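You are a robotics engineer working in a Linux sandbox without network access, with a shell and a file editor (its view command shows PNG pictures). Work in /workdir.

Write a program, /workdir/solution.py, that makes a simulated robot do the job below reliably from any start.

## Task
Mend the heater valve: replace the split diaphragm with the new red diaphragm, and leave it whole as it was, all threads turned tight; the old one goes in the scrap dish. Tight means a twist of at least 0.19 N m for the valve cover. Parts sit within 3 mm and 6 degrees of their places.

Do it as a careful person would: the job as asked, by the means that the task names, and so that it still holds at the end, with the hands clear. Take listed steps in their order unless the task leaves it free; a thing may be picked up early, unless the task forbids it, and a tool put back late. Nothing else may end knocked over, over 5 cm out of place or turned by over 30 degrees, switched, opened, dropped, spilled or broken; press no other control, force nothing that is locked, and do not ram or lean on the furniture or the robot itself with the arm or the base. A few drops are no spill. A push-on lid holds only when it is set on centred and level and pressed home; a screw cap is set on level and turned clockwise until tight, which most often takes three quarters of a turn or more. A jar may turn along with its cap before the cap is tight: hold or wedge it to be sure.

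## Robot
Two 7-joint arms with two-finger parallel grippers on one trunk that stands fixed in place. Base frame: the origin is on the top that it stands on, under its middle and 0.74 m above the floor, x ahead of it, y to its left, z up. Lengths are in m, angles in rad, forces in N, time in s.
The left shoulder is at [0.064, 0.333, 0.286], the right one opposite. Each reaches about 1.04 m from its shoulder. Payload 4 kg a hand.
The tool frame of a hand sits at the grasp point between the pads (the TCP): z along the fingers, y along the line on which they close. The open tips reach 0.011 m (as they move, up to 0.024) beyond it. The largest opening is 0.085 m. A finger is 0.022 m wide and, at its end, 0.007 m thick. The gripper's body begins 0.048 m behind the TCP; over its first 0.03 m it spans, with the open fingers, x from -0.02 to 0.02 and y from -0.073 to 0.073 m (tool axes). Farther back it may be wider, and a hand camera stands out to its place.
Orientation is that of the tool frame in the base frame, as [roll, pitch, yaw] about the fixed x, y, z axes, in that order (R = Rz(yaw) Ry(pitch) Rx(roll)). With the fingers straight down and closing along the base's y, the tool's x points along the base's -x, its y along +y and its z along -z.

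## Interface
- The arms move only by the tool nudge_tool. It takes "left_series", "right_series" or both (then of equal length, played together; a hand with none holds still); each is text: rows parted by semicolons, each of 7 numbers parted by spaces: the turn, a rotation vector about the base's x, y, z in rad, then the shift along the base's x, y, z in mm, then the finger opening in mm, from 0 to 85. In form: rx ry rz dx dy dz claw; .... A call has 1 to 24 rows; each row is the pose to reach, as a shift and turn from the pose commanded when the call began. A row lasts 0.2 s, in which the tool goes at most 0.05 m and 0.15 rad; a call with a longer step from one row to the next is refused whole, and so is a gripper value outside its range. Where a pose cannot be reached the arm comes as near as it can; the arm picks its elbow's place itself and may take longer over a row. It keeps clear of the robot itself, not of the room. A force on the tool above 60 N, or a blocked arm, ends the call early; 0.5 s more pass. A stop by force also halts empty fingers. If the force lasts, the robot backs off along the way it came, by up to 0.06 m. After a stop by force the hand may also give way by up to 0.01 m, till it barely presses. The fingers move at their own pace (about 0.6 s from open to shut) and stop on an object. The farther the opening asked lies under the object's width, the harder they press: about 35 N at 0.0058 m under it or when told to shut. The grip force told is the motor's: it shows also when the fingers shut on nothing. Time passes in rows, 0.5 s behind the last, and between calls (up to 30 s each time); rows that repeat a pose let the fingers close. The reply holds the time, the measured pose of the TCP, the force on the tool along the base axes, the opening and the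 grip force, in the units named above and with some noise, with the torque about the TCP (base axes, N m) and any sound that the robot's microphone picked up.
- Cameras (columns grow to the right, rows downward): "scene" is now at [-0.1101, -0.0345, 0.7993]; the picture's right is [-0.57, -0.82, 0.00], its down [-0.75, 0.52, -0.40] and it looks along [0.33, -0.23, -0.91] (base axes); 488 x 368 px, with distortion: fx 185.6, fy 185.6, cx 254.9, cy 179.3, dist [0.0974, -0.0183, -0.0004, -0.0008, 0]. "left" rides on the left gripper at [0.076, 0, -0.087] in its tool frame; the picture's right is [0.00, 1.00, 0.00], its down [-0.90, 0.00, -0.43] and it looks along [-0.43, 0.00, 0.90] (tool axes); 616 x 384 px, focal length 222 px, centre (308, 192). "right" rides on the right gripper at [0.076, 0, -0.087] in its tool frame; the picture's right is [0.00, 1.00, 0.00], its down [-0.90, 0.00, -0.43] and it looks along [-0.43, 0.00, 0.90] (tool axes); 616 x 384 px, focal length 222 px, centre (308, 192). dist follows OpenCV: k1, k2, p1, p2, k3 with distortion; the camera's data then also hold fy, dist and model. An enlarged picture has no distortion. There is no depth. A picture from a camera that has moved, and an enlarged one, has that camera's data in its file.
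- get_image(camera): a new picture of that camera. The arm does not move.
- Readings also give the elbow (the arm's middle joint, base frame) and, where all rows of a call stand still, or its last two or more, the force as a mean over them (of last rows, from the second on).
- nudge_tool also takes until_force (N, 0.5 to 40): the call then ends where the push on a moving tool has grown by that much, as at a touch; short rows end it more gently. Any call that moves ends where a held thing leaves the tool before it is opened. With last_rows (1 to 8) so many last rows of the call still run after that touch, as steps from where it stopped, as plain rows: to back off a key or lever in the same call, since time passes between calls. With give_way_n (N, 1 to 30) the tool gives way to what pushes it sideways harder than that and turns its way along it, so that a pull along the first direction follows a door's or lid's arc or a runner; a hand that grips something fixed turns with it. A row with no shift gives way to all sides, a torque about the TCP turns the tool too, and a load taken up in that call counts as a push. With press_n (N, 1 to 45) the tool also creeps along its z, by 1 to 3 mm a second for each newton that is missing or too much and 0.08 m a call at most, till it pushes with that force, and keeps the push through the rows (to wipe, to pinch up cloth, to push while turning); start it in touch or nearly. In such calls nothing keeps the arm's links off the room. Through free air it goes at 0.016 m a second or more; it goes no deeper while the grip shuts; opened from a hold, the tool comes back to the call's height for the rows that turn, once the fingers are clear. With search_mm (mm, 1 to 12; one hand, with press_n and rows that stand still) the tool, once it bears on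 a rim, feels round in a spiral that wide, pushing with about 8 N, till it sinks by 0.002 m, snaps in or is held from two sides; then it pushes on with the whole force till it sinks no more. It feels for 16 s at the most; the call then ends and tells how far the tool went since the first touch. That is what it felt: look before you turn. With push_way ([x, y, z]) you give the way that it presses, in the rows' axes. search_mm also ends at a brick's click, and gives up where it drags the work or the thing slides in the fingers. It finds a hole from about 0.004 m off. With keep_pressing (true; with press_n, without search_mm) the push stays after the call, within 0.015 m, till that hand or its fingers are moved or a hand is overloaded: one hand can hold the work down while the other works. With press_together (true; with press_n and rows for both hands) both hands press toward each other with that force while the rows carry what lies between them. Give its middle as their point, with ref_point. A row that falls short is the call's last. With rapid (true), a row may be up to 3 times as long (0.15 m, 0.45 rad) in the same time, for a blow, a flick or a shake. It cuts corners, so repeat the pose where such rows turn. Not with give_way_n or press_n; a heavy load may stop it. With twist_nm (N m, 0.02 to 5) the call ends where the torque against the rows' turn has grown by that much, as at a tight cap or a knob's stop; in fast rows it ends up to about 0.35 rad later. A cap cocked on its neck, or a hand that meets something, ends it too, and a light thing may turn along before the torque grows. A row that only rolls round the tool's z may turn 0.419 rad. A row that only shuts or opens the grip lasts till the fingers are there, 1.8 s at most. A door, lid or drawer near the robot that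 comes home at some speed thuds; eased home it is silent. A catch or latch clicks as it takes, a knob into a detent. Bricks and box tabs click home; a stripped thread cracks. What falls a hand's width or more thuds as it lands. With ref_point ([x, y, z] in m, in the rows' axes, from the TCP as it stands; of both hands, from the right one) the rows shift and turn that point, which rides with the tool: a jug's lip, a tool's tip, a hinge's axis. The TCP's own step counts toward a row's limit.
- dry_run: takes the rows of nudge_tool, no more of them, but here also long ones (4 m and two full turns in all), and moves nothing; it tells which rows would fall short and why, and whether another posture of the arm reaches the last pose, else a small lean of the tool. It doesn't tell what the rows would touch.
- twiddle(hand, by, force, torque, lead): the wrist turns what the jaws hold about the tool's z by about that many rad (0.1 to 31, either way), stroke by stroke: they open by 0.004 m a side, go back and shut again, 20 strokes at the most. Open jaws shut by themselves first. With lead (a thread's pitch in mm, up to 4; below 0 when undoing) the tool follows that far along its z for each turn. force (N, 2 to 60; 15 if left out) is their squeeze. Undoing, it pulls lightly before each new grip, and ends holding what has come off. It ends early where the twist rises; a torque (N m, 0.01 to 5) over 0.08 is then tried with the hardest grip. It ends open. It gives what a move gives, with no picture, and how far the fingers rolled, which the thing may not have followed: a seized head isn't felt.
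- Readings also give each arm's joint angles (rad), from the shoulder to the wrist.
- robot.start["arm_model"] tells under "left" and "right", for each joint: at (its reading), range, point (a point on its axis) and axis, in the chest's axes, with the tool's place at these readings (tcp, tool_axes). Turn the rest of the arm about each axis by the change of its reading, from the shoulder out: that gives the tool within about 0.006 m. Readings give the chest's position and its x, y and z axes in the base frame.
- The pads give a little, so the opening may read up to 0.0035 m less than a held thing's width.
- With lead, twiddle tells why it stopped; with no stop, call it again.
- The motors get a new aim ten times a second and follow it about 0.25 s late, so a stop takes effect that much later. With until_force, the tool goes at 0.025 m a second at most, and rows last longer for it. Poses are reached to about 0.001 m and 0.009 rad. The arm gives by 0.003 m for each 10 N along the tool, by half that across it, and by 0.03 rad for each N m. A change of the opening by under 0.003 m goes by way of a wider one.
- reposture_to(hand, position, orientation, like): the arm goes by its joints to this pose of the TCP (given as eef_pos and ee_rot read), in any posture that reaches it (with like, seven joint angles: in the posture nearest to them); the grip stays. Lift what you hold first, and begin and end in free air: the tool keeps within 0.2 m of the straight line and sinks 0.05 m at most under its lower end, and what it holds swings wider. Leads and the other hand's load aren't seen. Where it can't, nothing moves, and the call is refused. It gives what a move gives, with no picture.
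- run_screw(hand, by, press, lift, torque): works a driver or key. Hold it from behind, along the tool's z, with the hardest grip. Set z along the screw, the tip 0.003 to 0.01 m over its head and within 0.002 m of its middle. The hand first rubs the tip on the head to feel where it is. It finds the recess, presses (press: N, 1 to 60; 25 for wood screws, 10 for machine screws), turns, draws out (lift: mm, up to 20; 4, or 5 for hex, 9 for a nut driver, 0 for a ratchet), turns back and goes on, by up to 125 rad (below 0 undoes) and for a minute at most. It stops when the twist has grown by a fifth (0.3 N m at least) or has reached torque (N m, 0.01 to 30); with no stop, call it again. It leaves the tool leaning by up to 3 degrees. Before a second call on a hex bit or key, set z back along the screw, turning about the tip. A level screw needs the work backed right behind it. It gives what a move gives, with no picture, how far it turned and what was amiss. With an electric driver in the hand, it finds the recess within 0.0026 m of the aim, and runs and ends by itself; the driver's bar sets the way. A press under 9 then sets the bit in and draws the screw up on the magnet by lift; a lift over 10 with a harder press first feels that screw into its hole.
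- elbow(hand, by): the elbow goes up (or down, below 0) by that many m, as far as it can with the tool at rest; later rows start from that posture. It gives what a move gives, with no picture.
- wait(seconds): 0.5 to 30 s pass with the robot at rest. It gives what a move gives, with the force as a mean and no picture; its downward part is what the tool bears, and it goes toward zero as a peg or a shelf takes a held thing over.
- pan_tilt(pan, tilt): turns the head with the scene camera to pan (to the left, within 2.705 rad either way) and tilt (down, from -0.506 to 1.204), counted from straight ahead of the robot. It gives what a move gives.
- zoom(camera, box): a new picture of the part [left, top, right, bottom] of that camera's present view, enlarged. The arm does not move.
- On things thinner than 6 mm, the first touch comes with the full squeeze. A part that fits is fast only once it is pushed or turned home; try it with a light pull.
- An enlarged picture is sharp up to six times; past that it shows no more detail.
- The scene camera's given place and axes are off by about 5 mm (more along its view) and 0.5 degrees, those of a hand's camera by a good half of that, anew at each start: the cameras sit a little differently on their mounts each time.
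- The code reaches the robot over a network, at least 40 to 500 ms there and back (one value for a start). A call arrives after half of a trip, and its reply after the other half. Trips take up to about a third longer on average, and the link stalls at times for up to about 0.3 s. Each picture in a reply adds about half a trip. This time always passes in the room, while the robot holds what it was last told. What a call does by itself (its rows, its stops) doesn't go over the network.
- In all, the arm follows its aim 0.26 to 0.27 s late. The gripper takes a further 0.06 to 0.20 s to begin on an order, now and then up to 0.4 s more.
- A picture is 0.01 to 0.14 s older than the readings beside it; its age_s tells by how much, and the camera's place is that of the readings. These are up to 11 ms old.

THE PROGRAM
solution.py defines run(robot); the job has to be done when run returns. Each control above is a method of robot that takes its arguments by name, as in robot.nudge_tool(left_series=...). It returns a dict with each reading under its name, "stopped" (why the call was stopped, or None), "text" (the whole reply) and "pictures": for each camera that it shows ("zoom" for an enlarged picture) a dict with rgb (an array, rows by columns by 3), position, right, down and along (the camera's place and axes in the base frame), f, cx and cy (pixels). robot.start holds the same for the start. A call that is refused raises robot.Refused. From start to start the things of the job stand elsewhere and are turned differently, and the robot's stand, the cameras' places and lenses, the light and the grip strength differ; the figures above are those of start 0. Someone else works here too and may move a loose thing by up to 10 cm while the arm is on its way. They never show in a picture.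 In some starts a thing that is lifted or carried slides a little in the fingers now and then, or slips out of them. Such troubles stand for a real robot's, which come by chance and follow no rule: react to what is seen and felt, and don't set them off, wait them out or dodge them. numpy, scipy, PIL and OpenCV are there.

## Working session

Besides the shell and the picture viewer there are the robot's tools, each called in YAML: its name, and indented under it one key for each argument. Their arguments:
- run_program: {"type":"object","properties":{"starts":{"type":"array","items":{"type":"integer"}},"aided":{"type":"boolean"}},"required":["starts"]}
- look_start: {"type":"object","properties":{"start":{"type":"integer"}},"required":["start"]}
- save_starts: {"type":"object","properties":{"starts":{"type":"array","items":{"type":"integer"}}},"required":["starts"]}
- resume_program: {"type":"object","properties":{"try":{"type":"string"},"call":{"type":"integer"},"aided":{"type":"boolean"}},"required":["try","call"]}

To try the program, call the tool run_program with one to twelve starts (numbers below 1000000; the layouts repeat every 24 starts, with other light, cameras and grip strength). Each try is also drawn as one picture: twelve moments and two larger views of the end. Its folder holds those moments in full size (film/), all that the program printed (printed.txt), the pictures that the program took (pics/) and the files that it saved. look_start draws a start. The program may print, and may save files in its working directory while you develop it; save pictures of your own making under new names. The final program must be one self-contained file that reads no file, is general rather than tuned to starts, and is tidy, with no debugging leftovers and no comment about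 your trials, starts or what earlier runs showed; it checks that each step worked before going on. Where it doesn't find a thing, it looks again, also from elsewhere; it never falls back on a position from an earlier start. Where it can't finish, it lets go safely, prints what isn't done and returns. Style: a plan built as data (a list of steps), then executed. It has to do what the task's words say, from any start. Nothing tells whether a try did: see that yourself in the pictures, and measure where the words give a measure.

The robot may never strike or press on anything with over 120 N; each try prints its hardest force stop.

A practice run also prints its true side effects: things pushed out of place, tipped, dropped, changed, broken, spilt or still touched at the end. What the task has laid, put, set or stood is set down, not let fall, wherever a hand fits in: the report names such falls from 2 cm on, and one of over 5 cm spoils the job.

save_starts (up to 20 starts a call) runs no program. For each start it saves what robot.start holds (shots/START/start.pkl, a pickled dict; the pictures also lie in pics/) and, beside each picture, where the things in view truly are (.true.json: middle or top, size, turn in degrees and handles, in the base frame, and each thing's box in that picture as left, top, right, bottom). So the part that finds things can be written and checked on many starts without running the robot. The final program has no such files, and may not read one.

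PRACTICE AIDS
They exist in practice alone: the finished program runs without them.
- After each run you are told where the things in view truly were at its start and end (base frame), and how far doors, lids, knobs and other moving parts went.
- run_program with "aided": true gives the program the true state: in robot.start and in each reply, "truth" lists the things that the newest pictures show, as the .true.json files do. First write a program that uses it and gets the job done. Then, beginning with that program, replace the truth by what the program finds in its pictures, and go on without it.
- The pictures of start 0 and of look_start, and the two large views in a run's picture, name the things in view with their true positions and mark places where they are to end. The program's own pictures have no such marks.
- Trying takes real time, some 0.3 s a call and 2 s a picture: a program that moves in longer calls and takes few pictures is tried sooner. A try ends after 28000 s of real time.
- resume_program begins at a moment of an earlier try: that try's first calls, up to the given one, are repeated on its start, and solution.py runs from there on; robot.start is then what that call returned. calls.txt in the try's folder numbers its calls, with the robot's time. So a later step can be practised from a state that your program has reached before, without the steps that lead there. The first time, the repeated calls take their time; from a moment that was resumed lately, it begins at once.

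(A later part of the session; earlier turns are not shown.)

```bash
cd /workdir; cut -c1-260 runs/014_start36/log.txt | sed -e 's/ q\[.*\]//' -e 's/nudge //' -e 's/STOP stopped in row/STOP/' | cut -c1-170 | awk '/== unscrew/{f=1} /!!/{if(f){print;exit}} f{print}'
```

```text
== unscrew the cover
  25 l x21  t58.4 p[325.7, 202.1, 152.7] y-113 l0.1 F[0.1, -0.6, 0.3] M[0.03, 0.0, 0.05] w0.085 g0.1 
  26 zoom left
    fit valve  q0.78 at[325.4, 202.2, 0.0] tilt0.0 err[-0.6, -0.8, 0.0] T0 
  27 l x1  t60.3 p[325.4, 202.4, 151.0] y-113 l0.2 F[0.7, 0.2, 0.4] M[0.04, 0.03, 0.0] w0.0531 g0.0 
  28 l x10 {'until_force': 8} t63.0 p[324.6, 202.4, 102.6] y-113 l0.2 F[0.4, -0.2, 0.4] M[0.0, -0.03, 0.01] w0.0531 g0.2 
  29 zoom left
    fit valve cover  q0.77 at[325.4, 202.0, 45.0] tilt0.0 err[-0.6, -1.0, 0.0] T0 
  30 l x1  t64.2 p[325.2, 201.8, 102.9] y-113 l0.2 F[-0.1, -0.4, 0.9] M[-0.01, 0.01, 0.01] w0.0531 g0.1 
  31 l x2  t65.7 p[325.3, 201.9, 103.1] y-113 l0.2 F[-0.6, 0.3, 1.0] M[0.0, 0.04, 0.0] w0.0316 g30.0 
  32 l x15  t69.4 p[326.0, 201.8, 103.0] y-68 l0.1 F[0.2, -0.4, 0.5] M[-0.01, 0.0, -0.02] w0.0316 g30.0 
  33 l x20  t74.1 p[325.3, 202.2, 104.0] y68 l-0.0 F[3.6, 0.0, 0.6] M[-0.05, 0.02, -0.06] w0.0306 g29.7 
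  34 l x4  t75.6 p[325.3, 202.2, 104.0] y68 l-0.0 F[2.4, 0.2, 0.4] M[0.03, 0.03, -0.04] w0.0306 g29.6 
  35 l x5  t77.2 p[325.2, 202.4, 104.1] y68 l0.0 F[3.8, -0.3, -6.4] M[-0.06, -0.02, 0.05] w0.0306 g30.0 
  36 l x1  t78.1 p[325.3, 202.4, 104.0] y67 l0.0 F[0.9, -0.7, 0.0] M[-0.03, 0.01, -0.01] w0.0306 g29.6 
    caught  -> True 0.0s
  37 l x2  t79.6 p[324.8, 202.5, 103.8] y67 l0.0 F[0.1, -0.2, -0.2] M[-0.01, 0.02, 0.0] w0.0531 g0.0 
  38 l x24  t85.1 p[326.2, 201.8, 104.0] y-99 l0.0 F[-0.2, 0.4, 1.1] M[0.0, -0.03, -0.07] w0.0531 g0.0 
  39 l x2  t86.2 p[326.2, 202.1, 104.2] y-113 l-0.0 F[0.5, 0.0, -0.2] M[0.01, 0.01, 0.01] w0.0531 g0.0 
  40 l x2  t87.7 p[325.2, 202.5, 103.9] y-113 l0.0 F[-1.7, 0.6, 1.6] M[0.05, 0.13, 0.0] w0.0302 g29.6 
  41 l x8  t90.0 p[325.6, 202.5, 104.1] y-67 l0.1 F[-2.6, 0.6, 1.3] M[0.02, -0.05, 0.0] w0.0302 g30.0 
  42 l x20  t94.7 p[325.4, 203.3, 105.1] y68 l-0.0 F[3.2, 2.1, -0.1] M[-0.06, 0.05, -0.05] w0.0302 g30.0 
  43 l x4  t96.1 p[325.4, 203.3, 105.1] y68 l-0.0 F[2.8, 2.6, -0.5] M[-0.02, 0.05, -0.01] w0.0302 g29.7 
  44 l x5  t97.8 p[325.3, 203.1, 105.2] y68 l-0.1 F[3.6, 1.3, -6.0] M[0.02, -0.02, -0.02] w0.0302 g30.3 
  45 l x1  t98.7 p[325.4, 203.3, 105.1] y68 l-0.0 F[3.3, -0.7, -1.1] M[0.02, 0.0, -0.05] w0.0302 g30.0 
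    caught  -> True 0.0s
  46 l x2  t100.0 p[324.7, 202.2, 104.7] y67 l-0.0 F[0.6, -0.4, -0.3] M[0.0, 0.01, 0.02] w0.0532 g0.1 
  47 l x24  t105.6 p[326.5, 201.8, 104.8] y-98 l0.2 F[-0.6, 0.1, -0.4] M[-0.03, 0.02, 0.0] w0.0532 g0.1 
  48 l x2  t106.7 p[326.6, 201.5, 105.3] y-112 l-0.0 F[0.5, 0.5, -0.2] M[-0.01, 0.03, 0.04] w0.0532 g0.1 
  49 l x2  t108.2 p[325.1, 202.0, 104.9] y-113 l0.1 F[-3.1, 1.2, 0.9] M[-0.01, -0.02, 0.0] w0.0304 g29.7 
  50 l x8  t110.5 p[325.6, 202.1, 105.2] y-67 l0.1 F[-1.9, 1.5, 0.8] M[0.04, 0.27, -0.03] w0.0304 g29.6 
  51 l x20  t115.2 p[325.5, 203.3, 105.8] y67 l-0.1 F[3.6, 1.5, -0.7] M[0.01, 0.07, -0.03] w0.0304 g29.7 
  52 l x4  t116.7 p[325.5, 203.3, 105.8] y67 l-0.1 F[3.4, 0.1, 0.1] M[0.01, 0.06, -0.06] w0.0304 g29.8 
  53 l x5  t118.3 p[325.3, 203.1, 105.9] y68 l-0.2 F[3.8, 0.8, -5.8] M[-0.02, -0.04, -0.08] w0.0304 g29.9 
  54 l x1  t119.2 p[325.4, 203.3, 105.8] y68 l-0.1 F[3.0, 0.0, 0.0] M[-0.04, 0.04, -0.01] w0.0304 g30.1 
    caught  -> True 0.0s
  55 l x2  t120.7 p[324.5, 203.4, 106.2] y68 l-0.1 F[0.3, 0.2, 0.5] M[0.01, -0.01, -0.01] w0.053 g0.1 
  56 l x24  t126.2 p[326.1, 202.3, 106.0] y-98 l0.1 F[1.0, -0.8, 0.4] M[0.01, 0.01, -0.04] w0.053 g0.0 
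  57 l x2  t127.3 p[325.7, 202.0, 106.0] y-112 l0.1 F[0.8, -0.1, 0.0] M[0.0, 0.03, 0.02] w0.053 g0.0 
  58 l x2  t128.8 p[325.2, 202.5, 106.2] y-112 l0.1 F[-2.6, -0.3, 1.7] M[0.0, -0.02, 0.0] w0.0303 g29.8 
  59 l x8  t131.0 p[325.5, 202.6, 106.4] y-68 l0.1 F[0.0, -0.1, -0.5] M[0.01, -0.05, -0.03] w0.0303 g30.0 
  60 l x20  t135.7 p[325.4, 203.1, 107.1] y68 l0.0 F[2.5, 2.4, 3.4] M[-0.01, 0.05, -0.01] w0.0303 g29.9 
  61 l x4  t137.2 p[325.4, 203.1, 107.1] y68 l0.0 F[2.5, 2.9, 2.3] M[-0.01, 0.06, -0.06] w0.0303 g29.8 
  62 l x5  t138.9 p[325.3, 203.0, 107.1] y68 l-0.1 F[3.9, 2.6, -2.9] M[-0.01, -0.01, -0.01] w0.0303 g30.1 
  63 l x1  t139.8 p[325.4, 203.0, 107.1] y68 l-0.1 F[1.0, 1.6, 0.7] M[-0.03, -0.01, 0.0] w0.0303 g29.8 
    caught  -> True 0.0s
  64 l x2  t141.3 p[324.9, 202.3, 106.8] y68 l-0.0 F[0.1, 0.0, -0.1] M[-0.02, 0.01, 0.02] w0.0532 g0.0 
  65 l x24  t146.7 p[326.7, 201.8, 107.0] y-99 l-0.0 F[-1.2, 0.1, -0.3] M[0.0, -0.03, -0.01] w0.0532 g0.0 
  66 l x2  t147.8 p[326.7, 201.7, 107.1] y-113 l-0.1 F[0.4, -0.8, -0.6] M[0.0, -0.03, 0.02] w0.0532 g0.0 
  67 l x2  t149.3 p[325.1, 202.3, 106.9] y-113 l0.0 F[-2.1, 1.0, 0.2] M[-0.02, 0.01, -0.01] w0.0307 g30.2 
  68 l x8  t151.6 p[325.4, 202.3, 107.2] y-68 l0.0 F[-3.0, 0.7, 0.8] M[-0.01, 0.27, 0.0] w0.0307 g30.0 
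  69 l x20  t156.3 p[325.3, 202.6, 108.0] y68 l-0.0 F[0.1, 0.1, 0.6] M[0.0, -0.05, -0.04] w0.0307 g29.3 
  70 l x4  t157.8 p[325.2, 202.7, 108.0] y67 l-0.0 F[0.5, 0.2, -0.5] M[-0.02, -0.09, 0.02] w0.0307 g29.3 
  71 l x5  t159.4 p[325.3, 203.0, 109.5] y67 l-0.0 F[-0.3, 0.9, -2.1] M[0.01, -0.02, 0.0] w0.0307 g29.8 
  72 l x1  t160.3 p[325.2, 203.0, 108.0] y67 l-0.0 F[0.2, -0.1, -0.5] M[0.03, -0.02, 0.01] w0.0307 g30.0 
    caught  -> False 0.0s
  73 l x5 {'until_force': 8} t162.0 p[325.1, 203.1, 122.8] y67 l-0.0 F[0.4, 0.2, -2.1] M[-0.01, -0.01, 0.01] w0.0307 g30.0 
  74 l x5  t163.7 p[324.2, 202.3, 182.9] y67 l-0.0 F[-0.6, -0.4, -1.9] M[0.03, 0.03, 0.0] w0.0307 g29.8 
== put the cover aside
  75 get_image left
    free_place  -> [0.454 0.334 0.   ] 0.4s
  76 l x13  t167.9 p[454.2, 334.2, 127.2] y90 l-0.1 F[0.1, -0.1, -1.5] M[0.01, -0.03, -0.01] w0.0307 g29.7 
  77 zoom left
    fit valve cover hand q0.98 at[453.9, 333.2, 69.4] tilt0.4 err[-0.1, -0.8, -0.6] T0 inhand[-1.2, -0.2, 57.8] a0.2
  78 l x13 {'until_force': 4} t171.5 p[453.9, 335.4, 65.5] y90 l-0.1 F[-0.4, 0.2, -1.6] M[-0.01, -0.04, 0.02] w0.0307 g29.5 
  79 l x14 {'until_force': 3} t174.3 p[454.2, 335.4, 58.0] y90 l-0.1 F[-0.3, 0.0, -1.5] M[-0.02, 0.01, -0.02] w0.0307 g29.7 STOP 11 (left hand): the force on the tool cha
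    lower -0.006 -> 0.0002274076080996737 0.0s
  80 l x2  t175.6 p[454.2, 335.4, 58.0] y90 l-0.1 F[0.3, -0.4, -0.4] M[-0.02, 0.03, -0.01] w0.0531 g0.1 
  81 l x5  t177.3 p[453.8, 335.2, 106.2] y90 l0.4 F[-0.5, 0.1, 0.0] M[-0.01, 0.02, 0.02] w0.0531 g0.0 
== put the push pin aside
  82 l x7  t179.5 p[325.2, 202.9, 162.5] y60 l0.2 F[0.6, -0.1, 0.0] M[-0.02, -0.04, 0.01] w0.0531 g0.0 
  83 zoom left
    fit valve  q0.41 at[325.8, 201.8, 0.0] tilt0.0 err[0.8, -1.2, 0.0] T0 
    spot valve -> [326.0, 202.0, 0.0] 0.1s
    fit valve  q0.73 at[325.5, 202.8, 0.0] tilt0.0 err[0.5, -0.2, 0.0] T0 
  84 l x1  t181.8 p[325.7, 203.0, 162.1] y60 l0.3 F[0.3, 0.2, 0.0] M[0.01, 0.05, -0.01] w0.0282 g0.0 
  85 l x13 {'until_force': 8} t185.1 p[325.4, 203.0, 98.4] y60 l0.3 F[-1.1, 0.4, 0.0] M[-0.02, -0.02, 0.02] w0.0282 g0.2 
  86 zoom left
    fit push pin  q0.87 at[324.8, 201.6, 53.0] tilt0.0 err[-0.2, -1.4, -0.0] T0 
  87 l x1  t186.3 p[325.7, 202.1, 98.6] y60 l0.3 F[-0.6, -0.1, 0.8] M[0.01, 0.01, -0.01] w0.0282 g0.1 
  88 l x1  t187.2 p[324.5, 202.2, 98.6] y60 l0.3 F[0.2, -0.1, 0.0] M[0.0, 0.0, -0.02] w0.0282 g0.1 
  89 l x1  t188.0 p[324.3, 201.2, 98.8] y60 l0.3 F[0.6, -0.6, 0.3] M[0.01, -0.01, -0.01] w0.0282 g0.0 
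  90 l x1  t188.9 p[325.2, 201.1, 98.5] y60 l0.3 F[0.6, 0.6, 0.2] M[0.02, 0.04, 0.01] w0.0282 g0.0 
  91 l x1  t189.8 p[325.1, 201.2, 98.4] y60 l0.3 F[-0.5, -0.3, 0.8] M[-0.02, 0.02, 0.03] w0.0282 g0.0 
  92 l x2  t191.3 p[324.4, 201.4, 98.4] y60 l0.3 F[-0.9, -0.2, -0.1] M[0.02, 0.0, -0.05] w0.0062 g28.1 
  93 l x5 {'until_force': 8} t193.0 p[324.8, 201.5, 113.7] y60 l0.3 F[0.0, -0.6, -0.9] M[0.02, -0.01, 0.02] w0.0062 g28.5 
  94 l x2  t194.1 p[324.7, 201.6, 130.3] y60 l0.3 F[1.0, 0.2, -0.6] M[0.02, 0.02, 0.01] w0.0062 g27.8 
  95 get_image left
    free_place  -> [0.582 0.334 0.   ] 0.4s
  96 l x17  t199.0 p[581.8, 333.9, 114.5] y82 l0.7 F[-0.7, -0.5, -1.0] M[0.04, -0.02, 0.0] w0.0062 g28.9 
  97 zoom left
    fit push pin hand q1.00 at[582.1, 336.4, 72.0] tilt1.9 err[0.1, 0.4, 3.0] T0 inhand[3.0, -0.1, 42.5] a2.5
  98 l x13 {'until_force': 4} t202.6 p[581.9, 333.2, 50.3] y83 l2.7 F[0.3, 0.3, 0.9] M[0.01, 0.02, 0.03] w0.0062 g27.9 
  99 l x15 {'until_force': 3} t204.8 p[581.8, 333.3, 46.0] y83 l2.6 F[0.1, -0.4, 0.1] M[-0.02, 0.0, 0.0] w0.0062 g28.0 STOP 7 (left hand): the force on the tool changed b
    lower -0.006 -> 0.0033963963612489018 0.0s
  100 l x2  t206.2 p[581.8, 333.3, 46.0] y83 l2.6 F[-0.5, 0.3, 0.0] M[0.04, 0.03, -0.02] w0.0278 g0.0 
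  101 l x7  t208.3 p[581.1, 332.9, 109.5] y83 l2.6 F[-0.5, 0.8, 0.1] M[0.03, 0.0, 0.01] w0.0278 g0.1 
== lay the split diaphragm in the scrap dish
  102 l x2  t209.6 p[581.2, 333.0, 109.6] y83 l3.1 F[-0.7, 0.3, -0.6] M[-0.01, -0.01, 0.03] w0.0361 g0.1 
  103 l x10  t212.5 p[327.6, 206.2, 124.7] y52 l20.4 F[0.1, 0.0, -0.5] M[0.04, -0.05, -0.02] w0.0361 g0.0 
  104 zoom left
    fit valve  q0.62 at[324.6, 203.0, 0.0] tilt0.0 err[-0.4, 0.0, 0.0] T0 
  105 l x1  t214.1 p[327.1, 206.4, 124.3] y52 l20.5 F[0.4, -0.2, 0.3] M[0.0, 0.0, 0.01] w0.0361 g0.0 
  106 l x9 {'until_force': 8} t216.6 p[327.2, 206.3, 82.9] y52 l20.5 F[-0.1, 0.1, 0.4] M[-0.01, -0.01, -0.02] w0.0361 g0.0 
  107 zoom left
    fit split diaphragm  q0.56 at[322.4, 199.0, 50.0] tilt0.0 err[-3.6, -4.0, 0.0] T0 
  108 l x1  t217.9 p[325.2, 201.8, 83.3] y52 l20.5 F[0.7, -1.6, 0.7] M[-0.01, -0.01, 0.02] w0.0361 g0.1 
  109 l x1  t218.8 p[325.2, 201.8, 83.4] y52 l20.5 F[0.3, -0.8, 0.5] M[0.04, -0.02, 0.01] w0.0361 g0.1 
  110 l x1  t219.7 p[325.2, 201.9, 83.4] y52 l20.5 F[-0.3, -1.0, 0.0] M[-0.01, -0.02, 0.0] w0.0361 g0.2 
  111 l x1  t220.6 p[324.2, 203.1, 83.0] y52 l20.5 F[0.2, 0.7, -0.2] M[0.01, 0.0, 0.01] w0.0361 g0.0 
  112 l x1  t221.5 p[324.2, 201.9, 83.1] y52 l20.5 F[-0.3, -0.3, -0.1] M[-0.01, 0.0, 0.01] w0.0361 g0.1 
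  113 l x2  t223.3 p[324.7, 201.8, 83.2] y52 l20.5 F[0.7, -0.4, 0.2] M[0.02, 0.0, -0.04] w0.0136 g29.8 
  114 l x5 {'until_force': 8} t225.0 p[324.6, 201.9, 98.3] y52 l20.5 F[-0.2, -0.5, 0.1] M[0.0, -0.04, -0.03] w0.0136 g30.2 
  115 l x1  t225.9 p[324.6, 202.4, 105.5] y52 l20.5 F[1.2, 0.2, 0.5] M[-0.03, -0.02, 0.0] w0.0136 g29.9 
  116 l x13  t229.3 p[121.7, 83.8, 194.1] y-23 l20.8 F[0.3, -0.2, -0.2] M[0.01, 0.02, -0.01] w0.0136 g29.7 
  117 get_image left
    spot dish -> [130.0, 178.0, 0.0] 0.4s
  118 l x7  t232.3 p[132.8, 177.0, 104.2] y-23 l20.8 F[-0.3, 0.3, -0.9] M[-0.02, 0.0, 0.0] w0.0136 g29.9 
  119 zoom left
    fit split diaphragm hand q0.97 at[130.7, 177.3, 69.9] tilt0.0 err[-3.3, 1.3, -1.1] T1 inhand[10.3, 0.5, 32.8] a20.8
  120 l x12 {'until_force': 4} t235.7 p[132.1, 178.0, 46.9] y-23 l20.8 F[0.4, -0.2, -0.3] M[0.01, -0.02, 0.01] w0.0136 g30.0 
  121 l x15 {'until_force': 3} t238.9 p[132.1, 177.4, 37.2] y-23 l21.3 F[0.0, 0.1, -0.5] M[0.03, 0.0, 0.03] w0.0136 g29.7 STOP 12 (left hand): the force on the tool chang
    lower -0.002 -> 0.002909363998696582 0.0s
  122 l x2  t240.4 p[132.1, 177.4, 37.2] y-23 l21.3 F[-0.4, -0.6, -0.2] M[0.0, -0.01, -0.01] w0.0355 g0.1 
  123 l x5  t242.0 p[132.2, 177.5, 77.9] y-23 l21.2 F[0.3, 0.4, 0.6] M[0.02, 0.0, 0.02] w0.0355 g0.1 
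== fit the red diaphragm
  124 l x14  t245.7 p[491.0, 193.8, 74.5] y22 l0.1 F[0.0, 0.6, -0.5] M[-0.02, 0.02, 0.0] w0.0355 g0.0 
  125 zoom left
    fit red diaphragm  q1.00 at[507.5, 201.0, 6.6] tilt1.5 err[-1.5, -1.0, -1.4] T0 
  126 l x1  t247.2 p[506.3, 200.7, 76.9] y22 l-1.5 F[0.0, 0.5, -0.2] M[-0.04, -0.05, -0.01] w0.0355 g0.2 
  127 l x9 {'until_force': 8} t249.6 p[506.8, 200.7, 36.9] y22 l-1.6 F[0.3, 0.4, 0.7] M[0.02, 0.0, 0.02] w0.0355 g0.2 
  128 zoom left
    fit red diaphragm  q1.00 at[506.9, 200.9, 6.6] tilt1.5 err[-2.1, -1.1, -1.4] T0 
  129 l x1  t250.9 p[506.5, 200.8, 37.4] y22 l-1.6 F[0.7, 0.0, -0.4] M[0.0, -0.01, -0.01] w0.0355 g0.1 
  130 l x2  t252.3 p[506.5, 200.8, 37.3] y22 l-1.6 F[0.2, -0.5, 0.7] M[0.02, -0.01, 0.03] w0.014 g29.6 
  131 l x5 {'until_force': 8} t254.0 p[505.9, 200.8, 52.7] y22 l-1.6 F[-0.8, 0.8, 0.0] M[0.02, 0.01, 0.0] w0.014 g29.6 
  132 l x5  t255.7 p[506.4, 200.8, 101.6] y22 l-1.6 F[0.3, -0.1, 0.9] M[0.01, 0.01, -0.03] w0.014 g30.7 
  133 zoom left
    fit red diaphragm hand q1.00 at[507.2, 200.7, 70.3] tilt0.9 err[-1.8, -1.3, -1.7] T0 inhand[-0.1, 0.2, 31.3] a-0.8
  134 l x13  t259.6 p[264.7, 195.3, 125.4] y7 l-1.0 F[0.0, 1.0, -0.2] M[0.04, -0.01, 0.04] w0.014 g29.7 
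  135 zoom left
    fit valve  q0.53 at[324.9, 202.7, 0.0] tilt0.0 err[-0.1, -0.3, 0.0] T0 
    spot valve -> [326.0, 202.0, 0.0] 0.1s
    fit valve  q0.56 at[325.0, 201.7, 0.0] tilt0.0 err[0.0, -1.3, 0.0] T0 
  136 l x4  t261.7 p[325.0, 201.8, 105.0] y15 l-0.9 F[0.2, 0.7, -0.5] M[0.01, -0.01, 0.03] w0.014 g30.1 
  137 zoom left
    fit red diaphragm hand q0.98 at[325.6, 201.9, 74.9] tilt0.7 err[-1.4, -1.1, -1.1] T1 inhand[0.1, 0.2, 30.1] a-0.2
  138 l x3  t263.3 p[325.2, 202.1, 89.9] y14 l-0.4 F[0.2, 0.4, 0.0] M[0.0, 0.0, 0.03] w0.014 g29.7 
  139 l x1  t264.2 p[325.1, 202.0, 90.0] y14 l-0.4 F[-0.4, -0.6, 0.2] M[-0.01, -0.02, 0.01] w0.014 g29.8 
  140 l x1  t265.1 p[323.9, 202.2, 89.0] y14 l-0.4 F[0.6, 0.1, -0.6] M[0.02, -0.03, -0.04] w0.014 g29.8 
  141 l x1  t266.0 p[325.0, 200.8, 89.2] y14 l-0.4 F[0.2, 0.0, -0.3] M[0.0, -0.01, -0.01] w0.014 g29.9 
  142 l x1  t266.9 p[325.1, 202.1, 88.7] y14 l-0.4 F[-0.9, -0.9, 0.3] M[0.01, 0.01, -0.01] w0.014 g29.8 
  143 l x1  t267.7 p[323.8, 202.2, 88.8] y14 l-0.4 F[0.6, 0.0, 0.2] M[0.02, 0.01, 0.0] w0.014 g30.1 
  144 l x13 {'until_force': 3} t269.9 p[324.3, 201.4, 83.9] y14 l-0.4 F[0.4, 0.0, -0.5] M[0.04, 0.02, 0.01] w0.014 g29.8 STOP 8 (left hand): the force on the tool changed
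    lower 0.046 -> 0.05375548558282654 0.0s
  145 l x2  t271.0 p[324.6, 202.7, 95.6] y15 l-0.1 F[0.1, -0.4, -0.4] M[-0.01, -0.01, -0.03] w0.014 g29.8 
  146 zoom left
    fit red diaphragm hand q1.00 at[325.2, 202.4, 65.4] tilt0.3 err[-1.8, -0.6, -0.6] T1 inhand[0.5, 0.4, 30.2] a0.2
  147 l x1  t272.3 p[324.6, 202.7, 89.7] y15 l-0.1 F[-0.6, -0.5, 0.2] M[0.02, -0.05, -0.01] w0.014 g29.9 
  148 l x1  t273.2 p[324.4, 201.8, 89.7] y15 l-0.2 F[-0.6, -0.2, -0.6] M[-0.02, 0.01, 0.02] w0.014 g29.3 
  149 l x13 {'until_force': 3} t275.3 p[324.4, 201.4, 83.8] y15 l-0.1 F[-0.1, -0.9, 0.5] M[0.03, -0.03, -0.01] w0.014 g29.4 STOP 8 (left hand): the force on the tool chan
    lower 0.046 -> 0.05357202858844397 0.0s
  150 l x2  t276.4 p[324.9, 202.1, 96.0] y15 l0.3 F[0.6, -0.3, 0.3] M[0.01, -0.04, 0.02] w0.014 g29.7 
  151 zoom left
    fit red diaphragm hand q1.00 at[325.4, 202.2, 65.6] tilt0.1 err[-1.6, -0.8, -0.4] T2 inhand[0.6, 0.1, 30.4] a0.2
  152 l x1  t277.6 p[324.7, 202.5, 89.9] y15 l0.4 F[0.2, 0.1, 0.7] M[0.0, 0.01, 0.0] w0.014 g30.1 
  153 l x1  t278.5 p[325.8, 201.8, 90.2] y15 l0.3 F[-0.4, -0.3, -0.6] M[0.02, 0.03, 0.0] w0.014 g30.2 
  154 l x1  t279.4 p[325.8, 201.4, 90.1] y15 l0.3 F[0.8, 0.9, -0.8] M[-0.02, 0.0, 0.0] w0.014 g29.7 
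  155 l x1  t280.3 p[324.6, 201.4, 90.1] y15 l0.3 F[-0.4, -0.1, -0.3] M[-0.03, 0.0, -0.01] w0.014 g29.8 
  156 l x1  t281.2 p[324.7, 201.4, 90.1] y15 l0.3 F[-1.1, 0.6, -0.7] M[-0.02, -0.03, -0.04] w0.014 g30.1 
  157 l x1  t282.1 p[326.0, 202.3, 90.0] y15 l0.3 F[0.6, 1.0, -0.4] M[0.01, 0.0, 0.03] w0.014 g30.3 
  158 l x14 {'until_force': 3} t284.1 p[326.1, 201.7, 85.5] y15 l0.3 F[-0.4, -0.1, 1.1] M[-0.04, 0.0, -0.05] w0.014 g30.0 STOP 7 (left hand): the force on the tool change
    lower 0.046 -> 0.05510245620197424 0.0s
  159 l x2  t285.2 p[324.4, 202.3, 95.4] y14 l0.3 F[0.2, 0.5, 0.0] M[-0.01, -0.01, 0.0] w0.014 g29.5 
  160 zoom left
    fit red diaphragm hand q1.00 at[325.1, 202.0, 65.3] tilt0.1 err[-1.9, -1.0, -0.7] T2 inhand[0.7, 0.5, 30.1] a0.2
  161 l x2  t286.6 p[324.1, 202.8, 88.5] y14 l0.6 F[0.6, -0.1, -0.4] M[0.02, -0.02, -0.01] w0.014 g29.9 
  162 l x13 {'until_force': 3} t289.7 p[324.0, 202.7, 80.2] y14 l0.5 F[-0.1, 0.3, -0.3] M[0.02, -0.04, -0.02] w0.014 g29.3 STOP 12 (left hand): the force on the tool chan
    lower 0.046 -> 0.05008484960800745 0.0s
  163 l x2  t291.2 p[324.0, 202.7, 80.1] y14 l0.5 F[-0.4, -0.1, 0.3] M[0.0, 0.04, 0.01] w0.0365 g0.1 
  164 l x5  t292.9 p[324.6, 203.7, 120.8] y15 l0.5 F[-0.3, 0.0, 0.1] M[0.0, 0.0, 0.02] w0.0365 g0.0 
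  165 zoom left
    fit red diaphragm  q0.94 at[324.5, 202.3, 49.8] tilt3.7 err[-1.5, -0.7, -0.2] T0 
!! Trouble('the red diaphragm does not sit right') ['fit_in']
```

```bash
cd /workdir; ls; ls runs | tail -5; wc -l src/*.py dev/*.py; cat build.sh; cat src/00_head.py src/10_parts.py
```

```text
build.sh
dev
mont.py
pics
runs
shots
show_starts.py
solution.py
src
start0
013_start32
013_start33
013_start34
013_start35
014_start36
   92 src/00_head.py
   79 src/10_parts.py
  267 src/20_vision.py
  268 src/40_arm.py
  625 src/50_job.py
   23 dev/cols.py
   31 dev/data.py
   13 dev/e1.py
   14 dev/e2.py
   14 dev/e3.py
   16 dev/e4.py
   20 dev/e5.py
   20 dev/e6.py
   23 dev/e7.py
   39 dev/e8.py
   30 dev/e9.py
   13 dev/face.py
   61 dev/hooks.py
   45 dev/lib0.py
   31 dev/maps.py
   21 dev/ov.py
   11 dev/t_cal.py
   13 dev/t_false.py
   20 dev/t_find.py
   22 dev/t_geo.py
   25 dev/vis.py
 1836 total
#!/bin/bash
# build.sh [dev]
cd /workdir; cat src/[0-9]*.py > solution.py; [ "$1" = dev ] && cat dev/hooks.py >> solution.py
python -c "import ast;ast.parse(open('solution.py').read())"; wc -l solution.py
"""Mend the heater valve: open it, swap the diaphragm, and close it tight again.

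One hand does the work and sees with its own camera.  Lengths are in m, angles in rad.
A pose is a pair (point, axes): a place, and a 3 x 3 matrix with the axes as its columns.
"""
from collections import namedtuple

import cv2
import numpy as np
from scipy import ndimage
from scipy.optimize import least_squares
from scipy.spatial.transform import Rotation

UP = np.array([0.0, 0.0, 1.0])
TURN = 2 * np.pi


class Trouble(Exception):
    """A step did not work out; it may be tried again."""


class Hopeless(Exception):
    """The job cannot be finished."""


# ---------------------------------------------------------------- geometry

def length(v):
    return np.linalg.norm(v, axis=-1)


def unit(v):
    return v / np.maximum(length(v), 1e-12)[..., None]


def dot(a, b):
    return (a * b).sum(-1)


def wrap(angle, period=TURN):
    return (angle + period / 2) % period - period / 2


def heading(yaw):
    """Level unit vectors that point along yaw."""
    return np.stack([np.cos(yaw), np.sin(yaw), 0 * np.asarray(yaw)], -1)


def turn_by(vector):
    return Rotation.from_rotvec(vector).as_matrix()


def turn_of(axes):
    return Rotation.from_matrix(axes).as_rotvec()


def tipped_to(axis):
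    """The least turn that takes the vertical to this axis."""
    normal = np.cross(UP, axis)
    if length(normal) < 1e-9:
        normal = np.array([1e-9, 0.0, 0.0])
    return turn_by(unit(normal) * np.arctan2(length(normal), axis[2]))


def tilt_of(axis):
    return float(np.arccos(np.clip(axis[2], -1, 1)))


def compose(a, b):
    return a[0] + (a[1] @ b[0][..., None])[..., 0], a[1] @ b[1]


def invert(pose):
    return -pose[1].T @ pose[0], pose[1].T


def raised(pose, by):
    return pose[0] + by * UP, pose[1]


def hand_axes(yaw, lean):
    """Tool axes with a level closing line, the camera on the side of yaw, and the wrist
    leaning toward that side by lean."""
    yaw, lean = np.broadcast_arrays(yaw, lean)
    side, c, s = heading(yaw), np.cos(lean)[..., None], np.sin(lean)[..., None]
    x, z = c * side - s * UP, -s * side - c * UP
    return np.stack([x, np.cross(z, x), z], -1)


def yaw_and_lean(axes):
    yaw = np.arctan2(axes[..., 0, 1], -axes[..., 1, 1])
    return yaw, np.arctan2(-dot(axes[..., 2], heading(yaw)), -axes[..., 2, 2])

# ---------------------------------------------------------------- the things

# A round part, measured from the middle of its foot.
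#   edges: circles at which its colour ends, as (radius, height on the side that faces the camera,
#          height on the far side, +1 if the colour lies inside and -1 if outside)
#   posts: upright cylinders (radius, bottom, top) that make it up; the last one is gripped
#   seat:  height of its foot in the valve;  bite: height down to which the pads may reach
Part = namedtuple("Part", "name shade edges posts seat bite")
UNSEEN = np.nan

COVER = Part("valve cover", "brass", ((0.0376, 0.001, 0.0146, 1), (0.0036, 0.0541, 0.0541, -1)),
             ((0.0375, 0.0, 0.014), (0.026, 0.014, 0.031), (0.0155, 0.031, 0.054)), 0.045, 0.036)
PIN = Part("push pin", "white", ((0.018, 0.0, 0.003, 1),),
           ((0.018, 0.0, 0.003), (0.0095, 0.003, 0.019), (0.003, 0.019, 0.056)), 0.053, 0.023)
NEW = Part("red diaphragm", "red", ((0.0285, 0.0, 0.004, 1),),
           ((0.0285, 0.0, 0.004), (0.007, 0.004, 0.018)), 0.050, 0.0075)
OLD = NEW._replace(name="split diaphragm", shade="black")
# The open valve is known by its rim and its green seat, the shut one by its cover and the pin's tip.
OPEN = Part("valve", "brass", ((0.034, UNSEEN, 0.056, 1), (0.0295, 0.056, UNSEEN, -1), (0.021, 0.050, 0.050, -1)),
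            ((0.035, 0.0, 0.056), (0.007, 0.056, 0.068)), 0.0, None)
SHUT = Part("valve", "brass", ((0.0376, 0.046, 0.0596, 1), (0.003, UNSEEN, 0.1076, -1)),
            ((0.0375, 0.0, 0.076), (0.0155, 0.076, 0.099)), 0.0, None)

PLATE_RADIUS, PLATE_HEIGHT, RIM_HEIGHT = 0.075, 0.035, 0.056
THREAD_LENGTH = 0.005
THREAD_PITCH = 0.002
DISH_SIDE, DISH_FLOOR, DISH_HEIGHT = 0.11, 0.004, 0.02

# The leaflet stands on a foot and leans back.  Its drawings (across, up the slope, radius)
# have the colours of the real parts.
LEAFLET_WIDTH, LEAFLET_DEPTH, LEAFLET_SLOPE, LEAFLET_LEAN = 0.42, 0.193, 0.305, np.pi / 6
LEAFLET_DRAWINGS = np.array([[0.134, 0.064, 0.03], [0.0, 0.082, 0.022], [-0.135, 0.082, 0.012],
                             [0.0, 0.229, 0.008], [-0.128, 0.195, 0.008]])
LEAFLET_BLANKS = np.array([[u, s] for u in (-0.195, -0.066, 0.06, 0.195) for s in (0.012, 0.14, 0.19, 0.235)])
FACE = turn_by([-LEAFLET_LEAN, 0, 0])


def leaflet_distance(leaflet, points):
    """Distance of points from the leaflet, whose pose is the middle of its front edge."""
    u, v, z = np.moveaxis((points - leaflet[0]) @ leaflet[1], -1, 0)
    front = z * np.sin(LEAFLET_LEAN) - v * np.cos(LEAFLET_LEAN)
    top = LEAFLET_SLOPE * np.cos(LEAFLET_LEAN)
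    section = np.maximum(np.maximum(front, -v), np.maximum(v - LEAFLET_DEPTH, z - top))
    side = np.abs(u) - LEAFLET_WIDTH / 2
    return np.hypot(np.maximum(section, 0), np.maximum(side, 0)) + np.minimum(np.maximum(section, side), 0)


def boxes_of(posts):
    return np.array([[[-radius, -radius, bottom], [radius, radius, top]] for radius, bottom, top in posts])


def tip_reach(opening):
    """How far the fingertips stand out beyond the TCP."""
    return 0.0235 - 0.0125 * (opening / 0.085) ** 2


def finger_boxes(opening):
    """Boxes in the tool frame that enclose what the camera sees of its own gripper."""
    half, reach = opening / 2, tip_reach(opening)
    one = np.array([[[-0.012, half - 0.001, -0.05], [0.012, half + 0.0085, reach + 0.0005]],
                    [[-0.012, half, -0.05], [0.012, half + 0.016, reach - 0.007]],
                    [[-0.02, half, -0.08], [0.02, 0.04 + 0.9 * half, reach - 0.046]]])
    return np.vstack([one, np.sort(one * [1, -1, 1], axis=1), [[[-0.04, -0.075, -0.08], [0.018, 0.075, -0.05]]]])


def hidden(eye, points, screens):
    """Which points are screened from the eye; each named screen is a pose with boxes in it."""
    found = np.zeros(points.shape[:-1], bool)
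    for (origin, axes), boxes in screens.values():
        start = (eye - origin) @ axes
        slowness = 1 / (np.moveaxis((points - eye) @ axes, -1, 0) + 1e-12)
        for low, high in boxes:
            enter, leave = 0.0, 0.995
            for k in range(3):
                a, b = (low[k] - start[k]) * slowness[k], (high[k] - start[k]) * slowness[k]
                enter, leave = np.maximum(enter, np.minimum(a, b)), np.minimum(leave, np.maximum(a, b))
            found |= enter < leave
    return found
```

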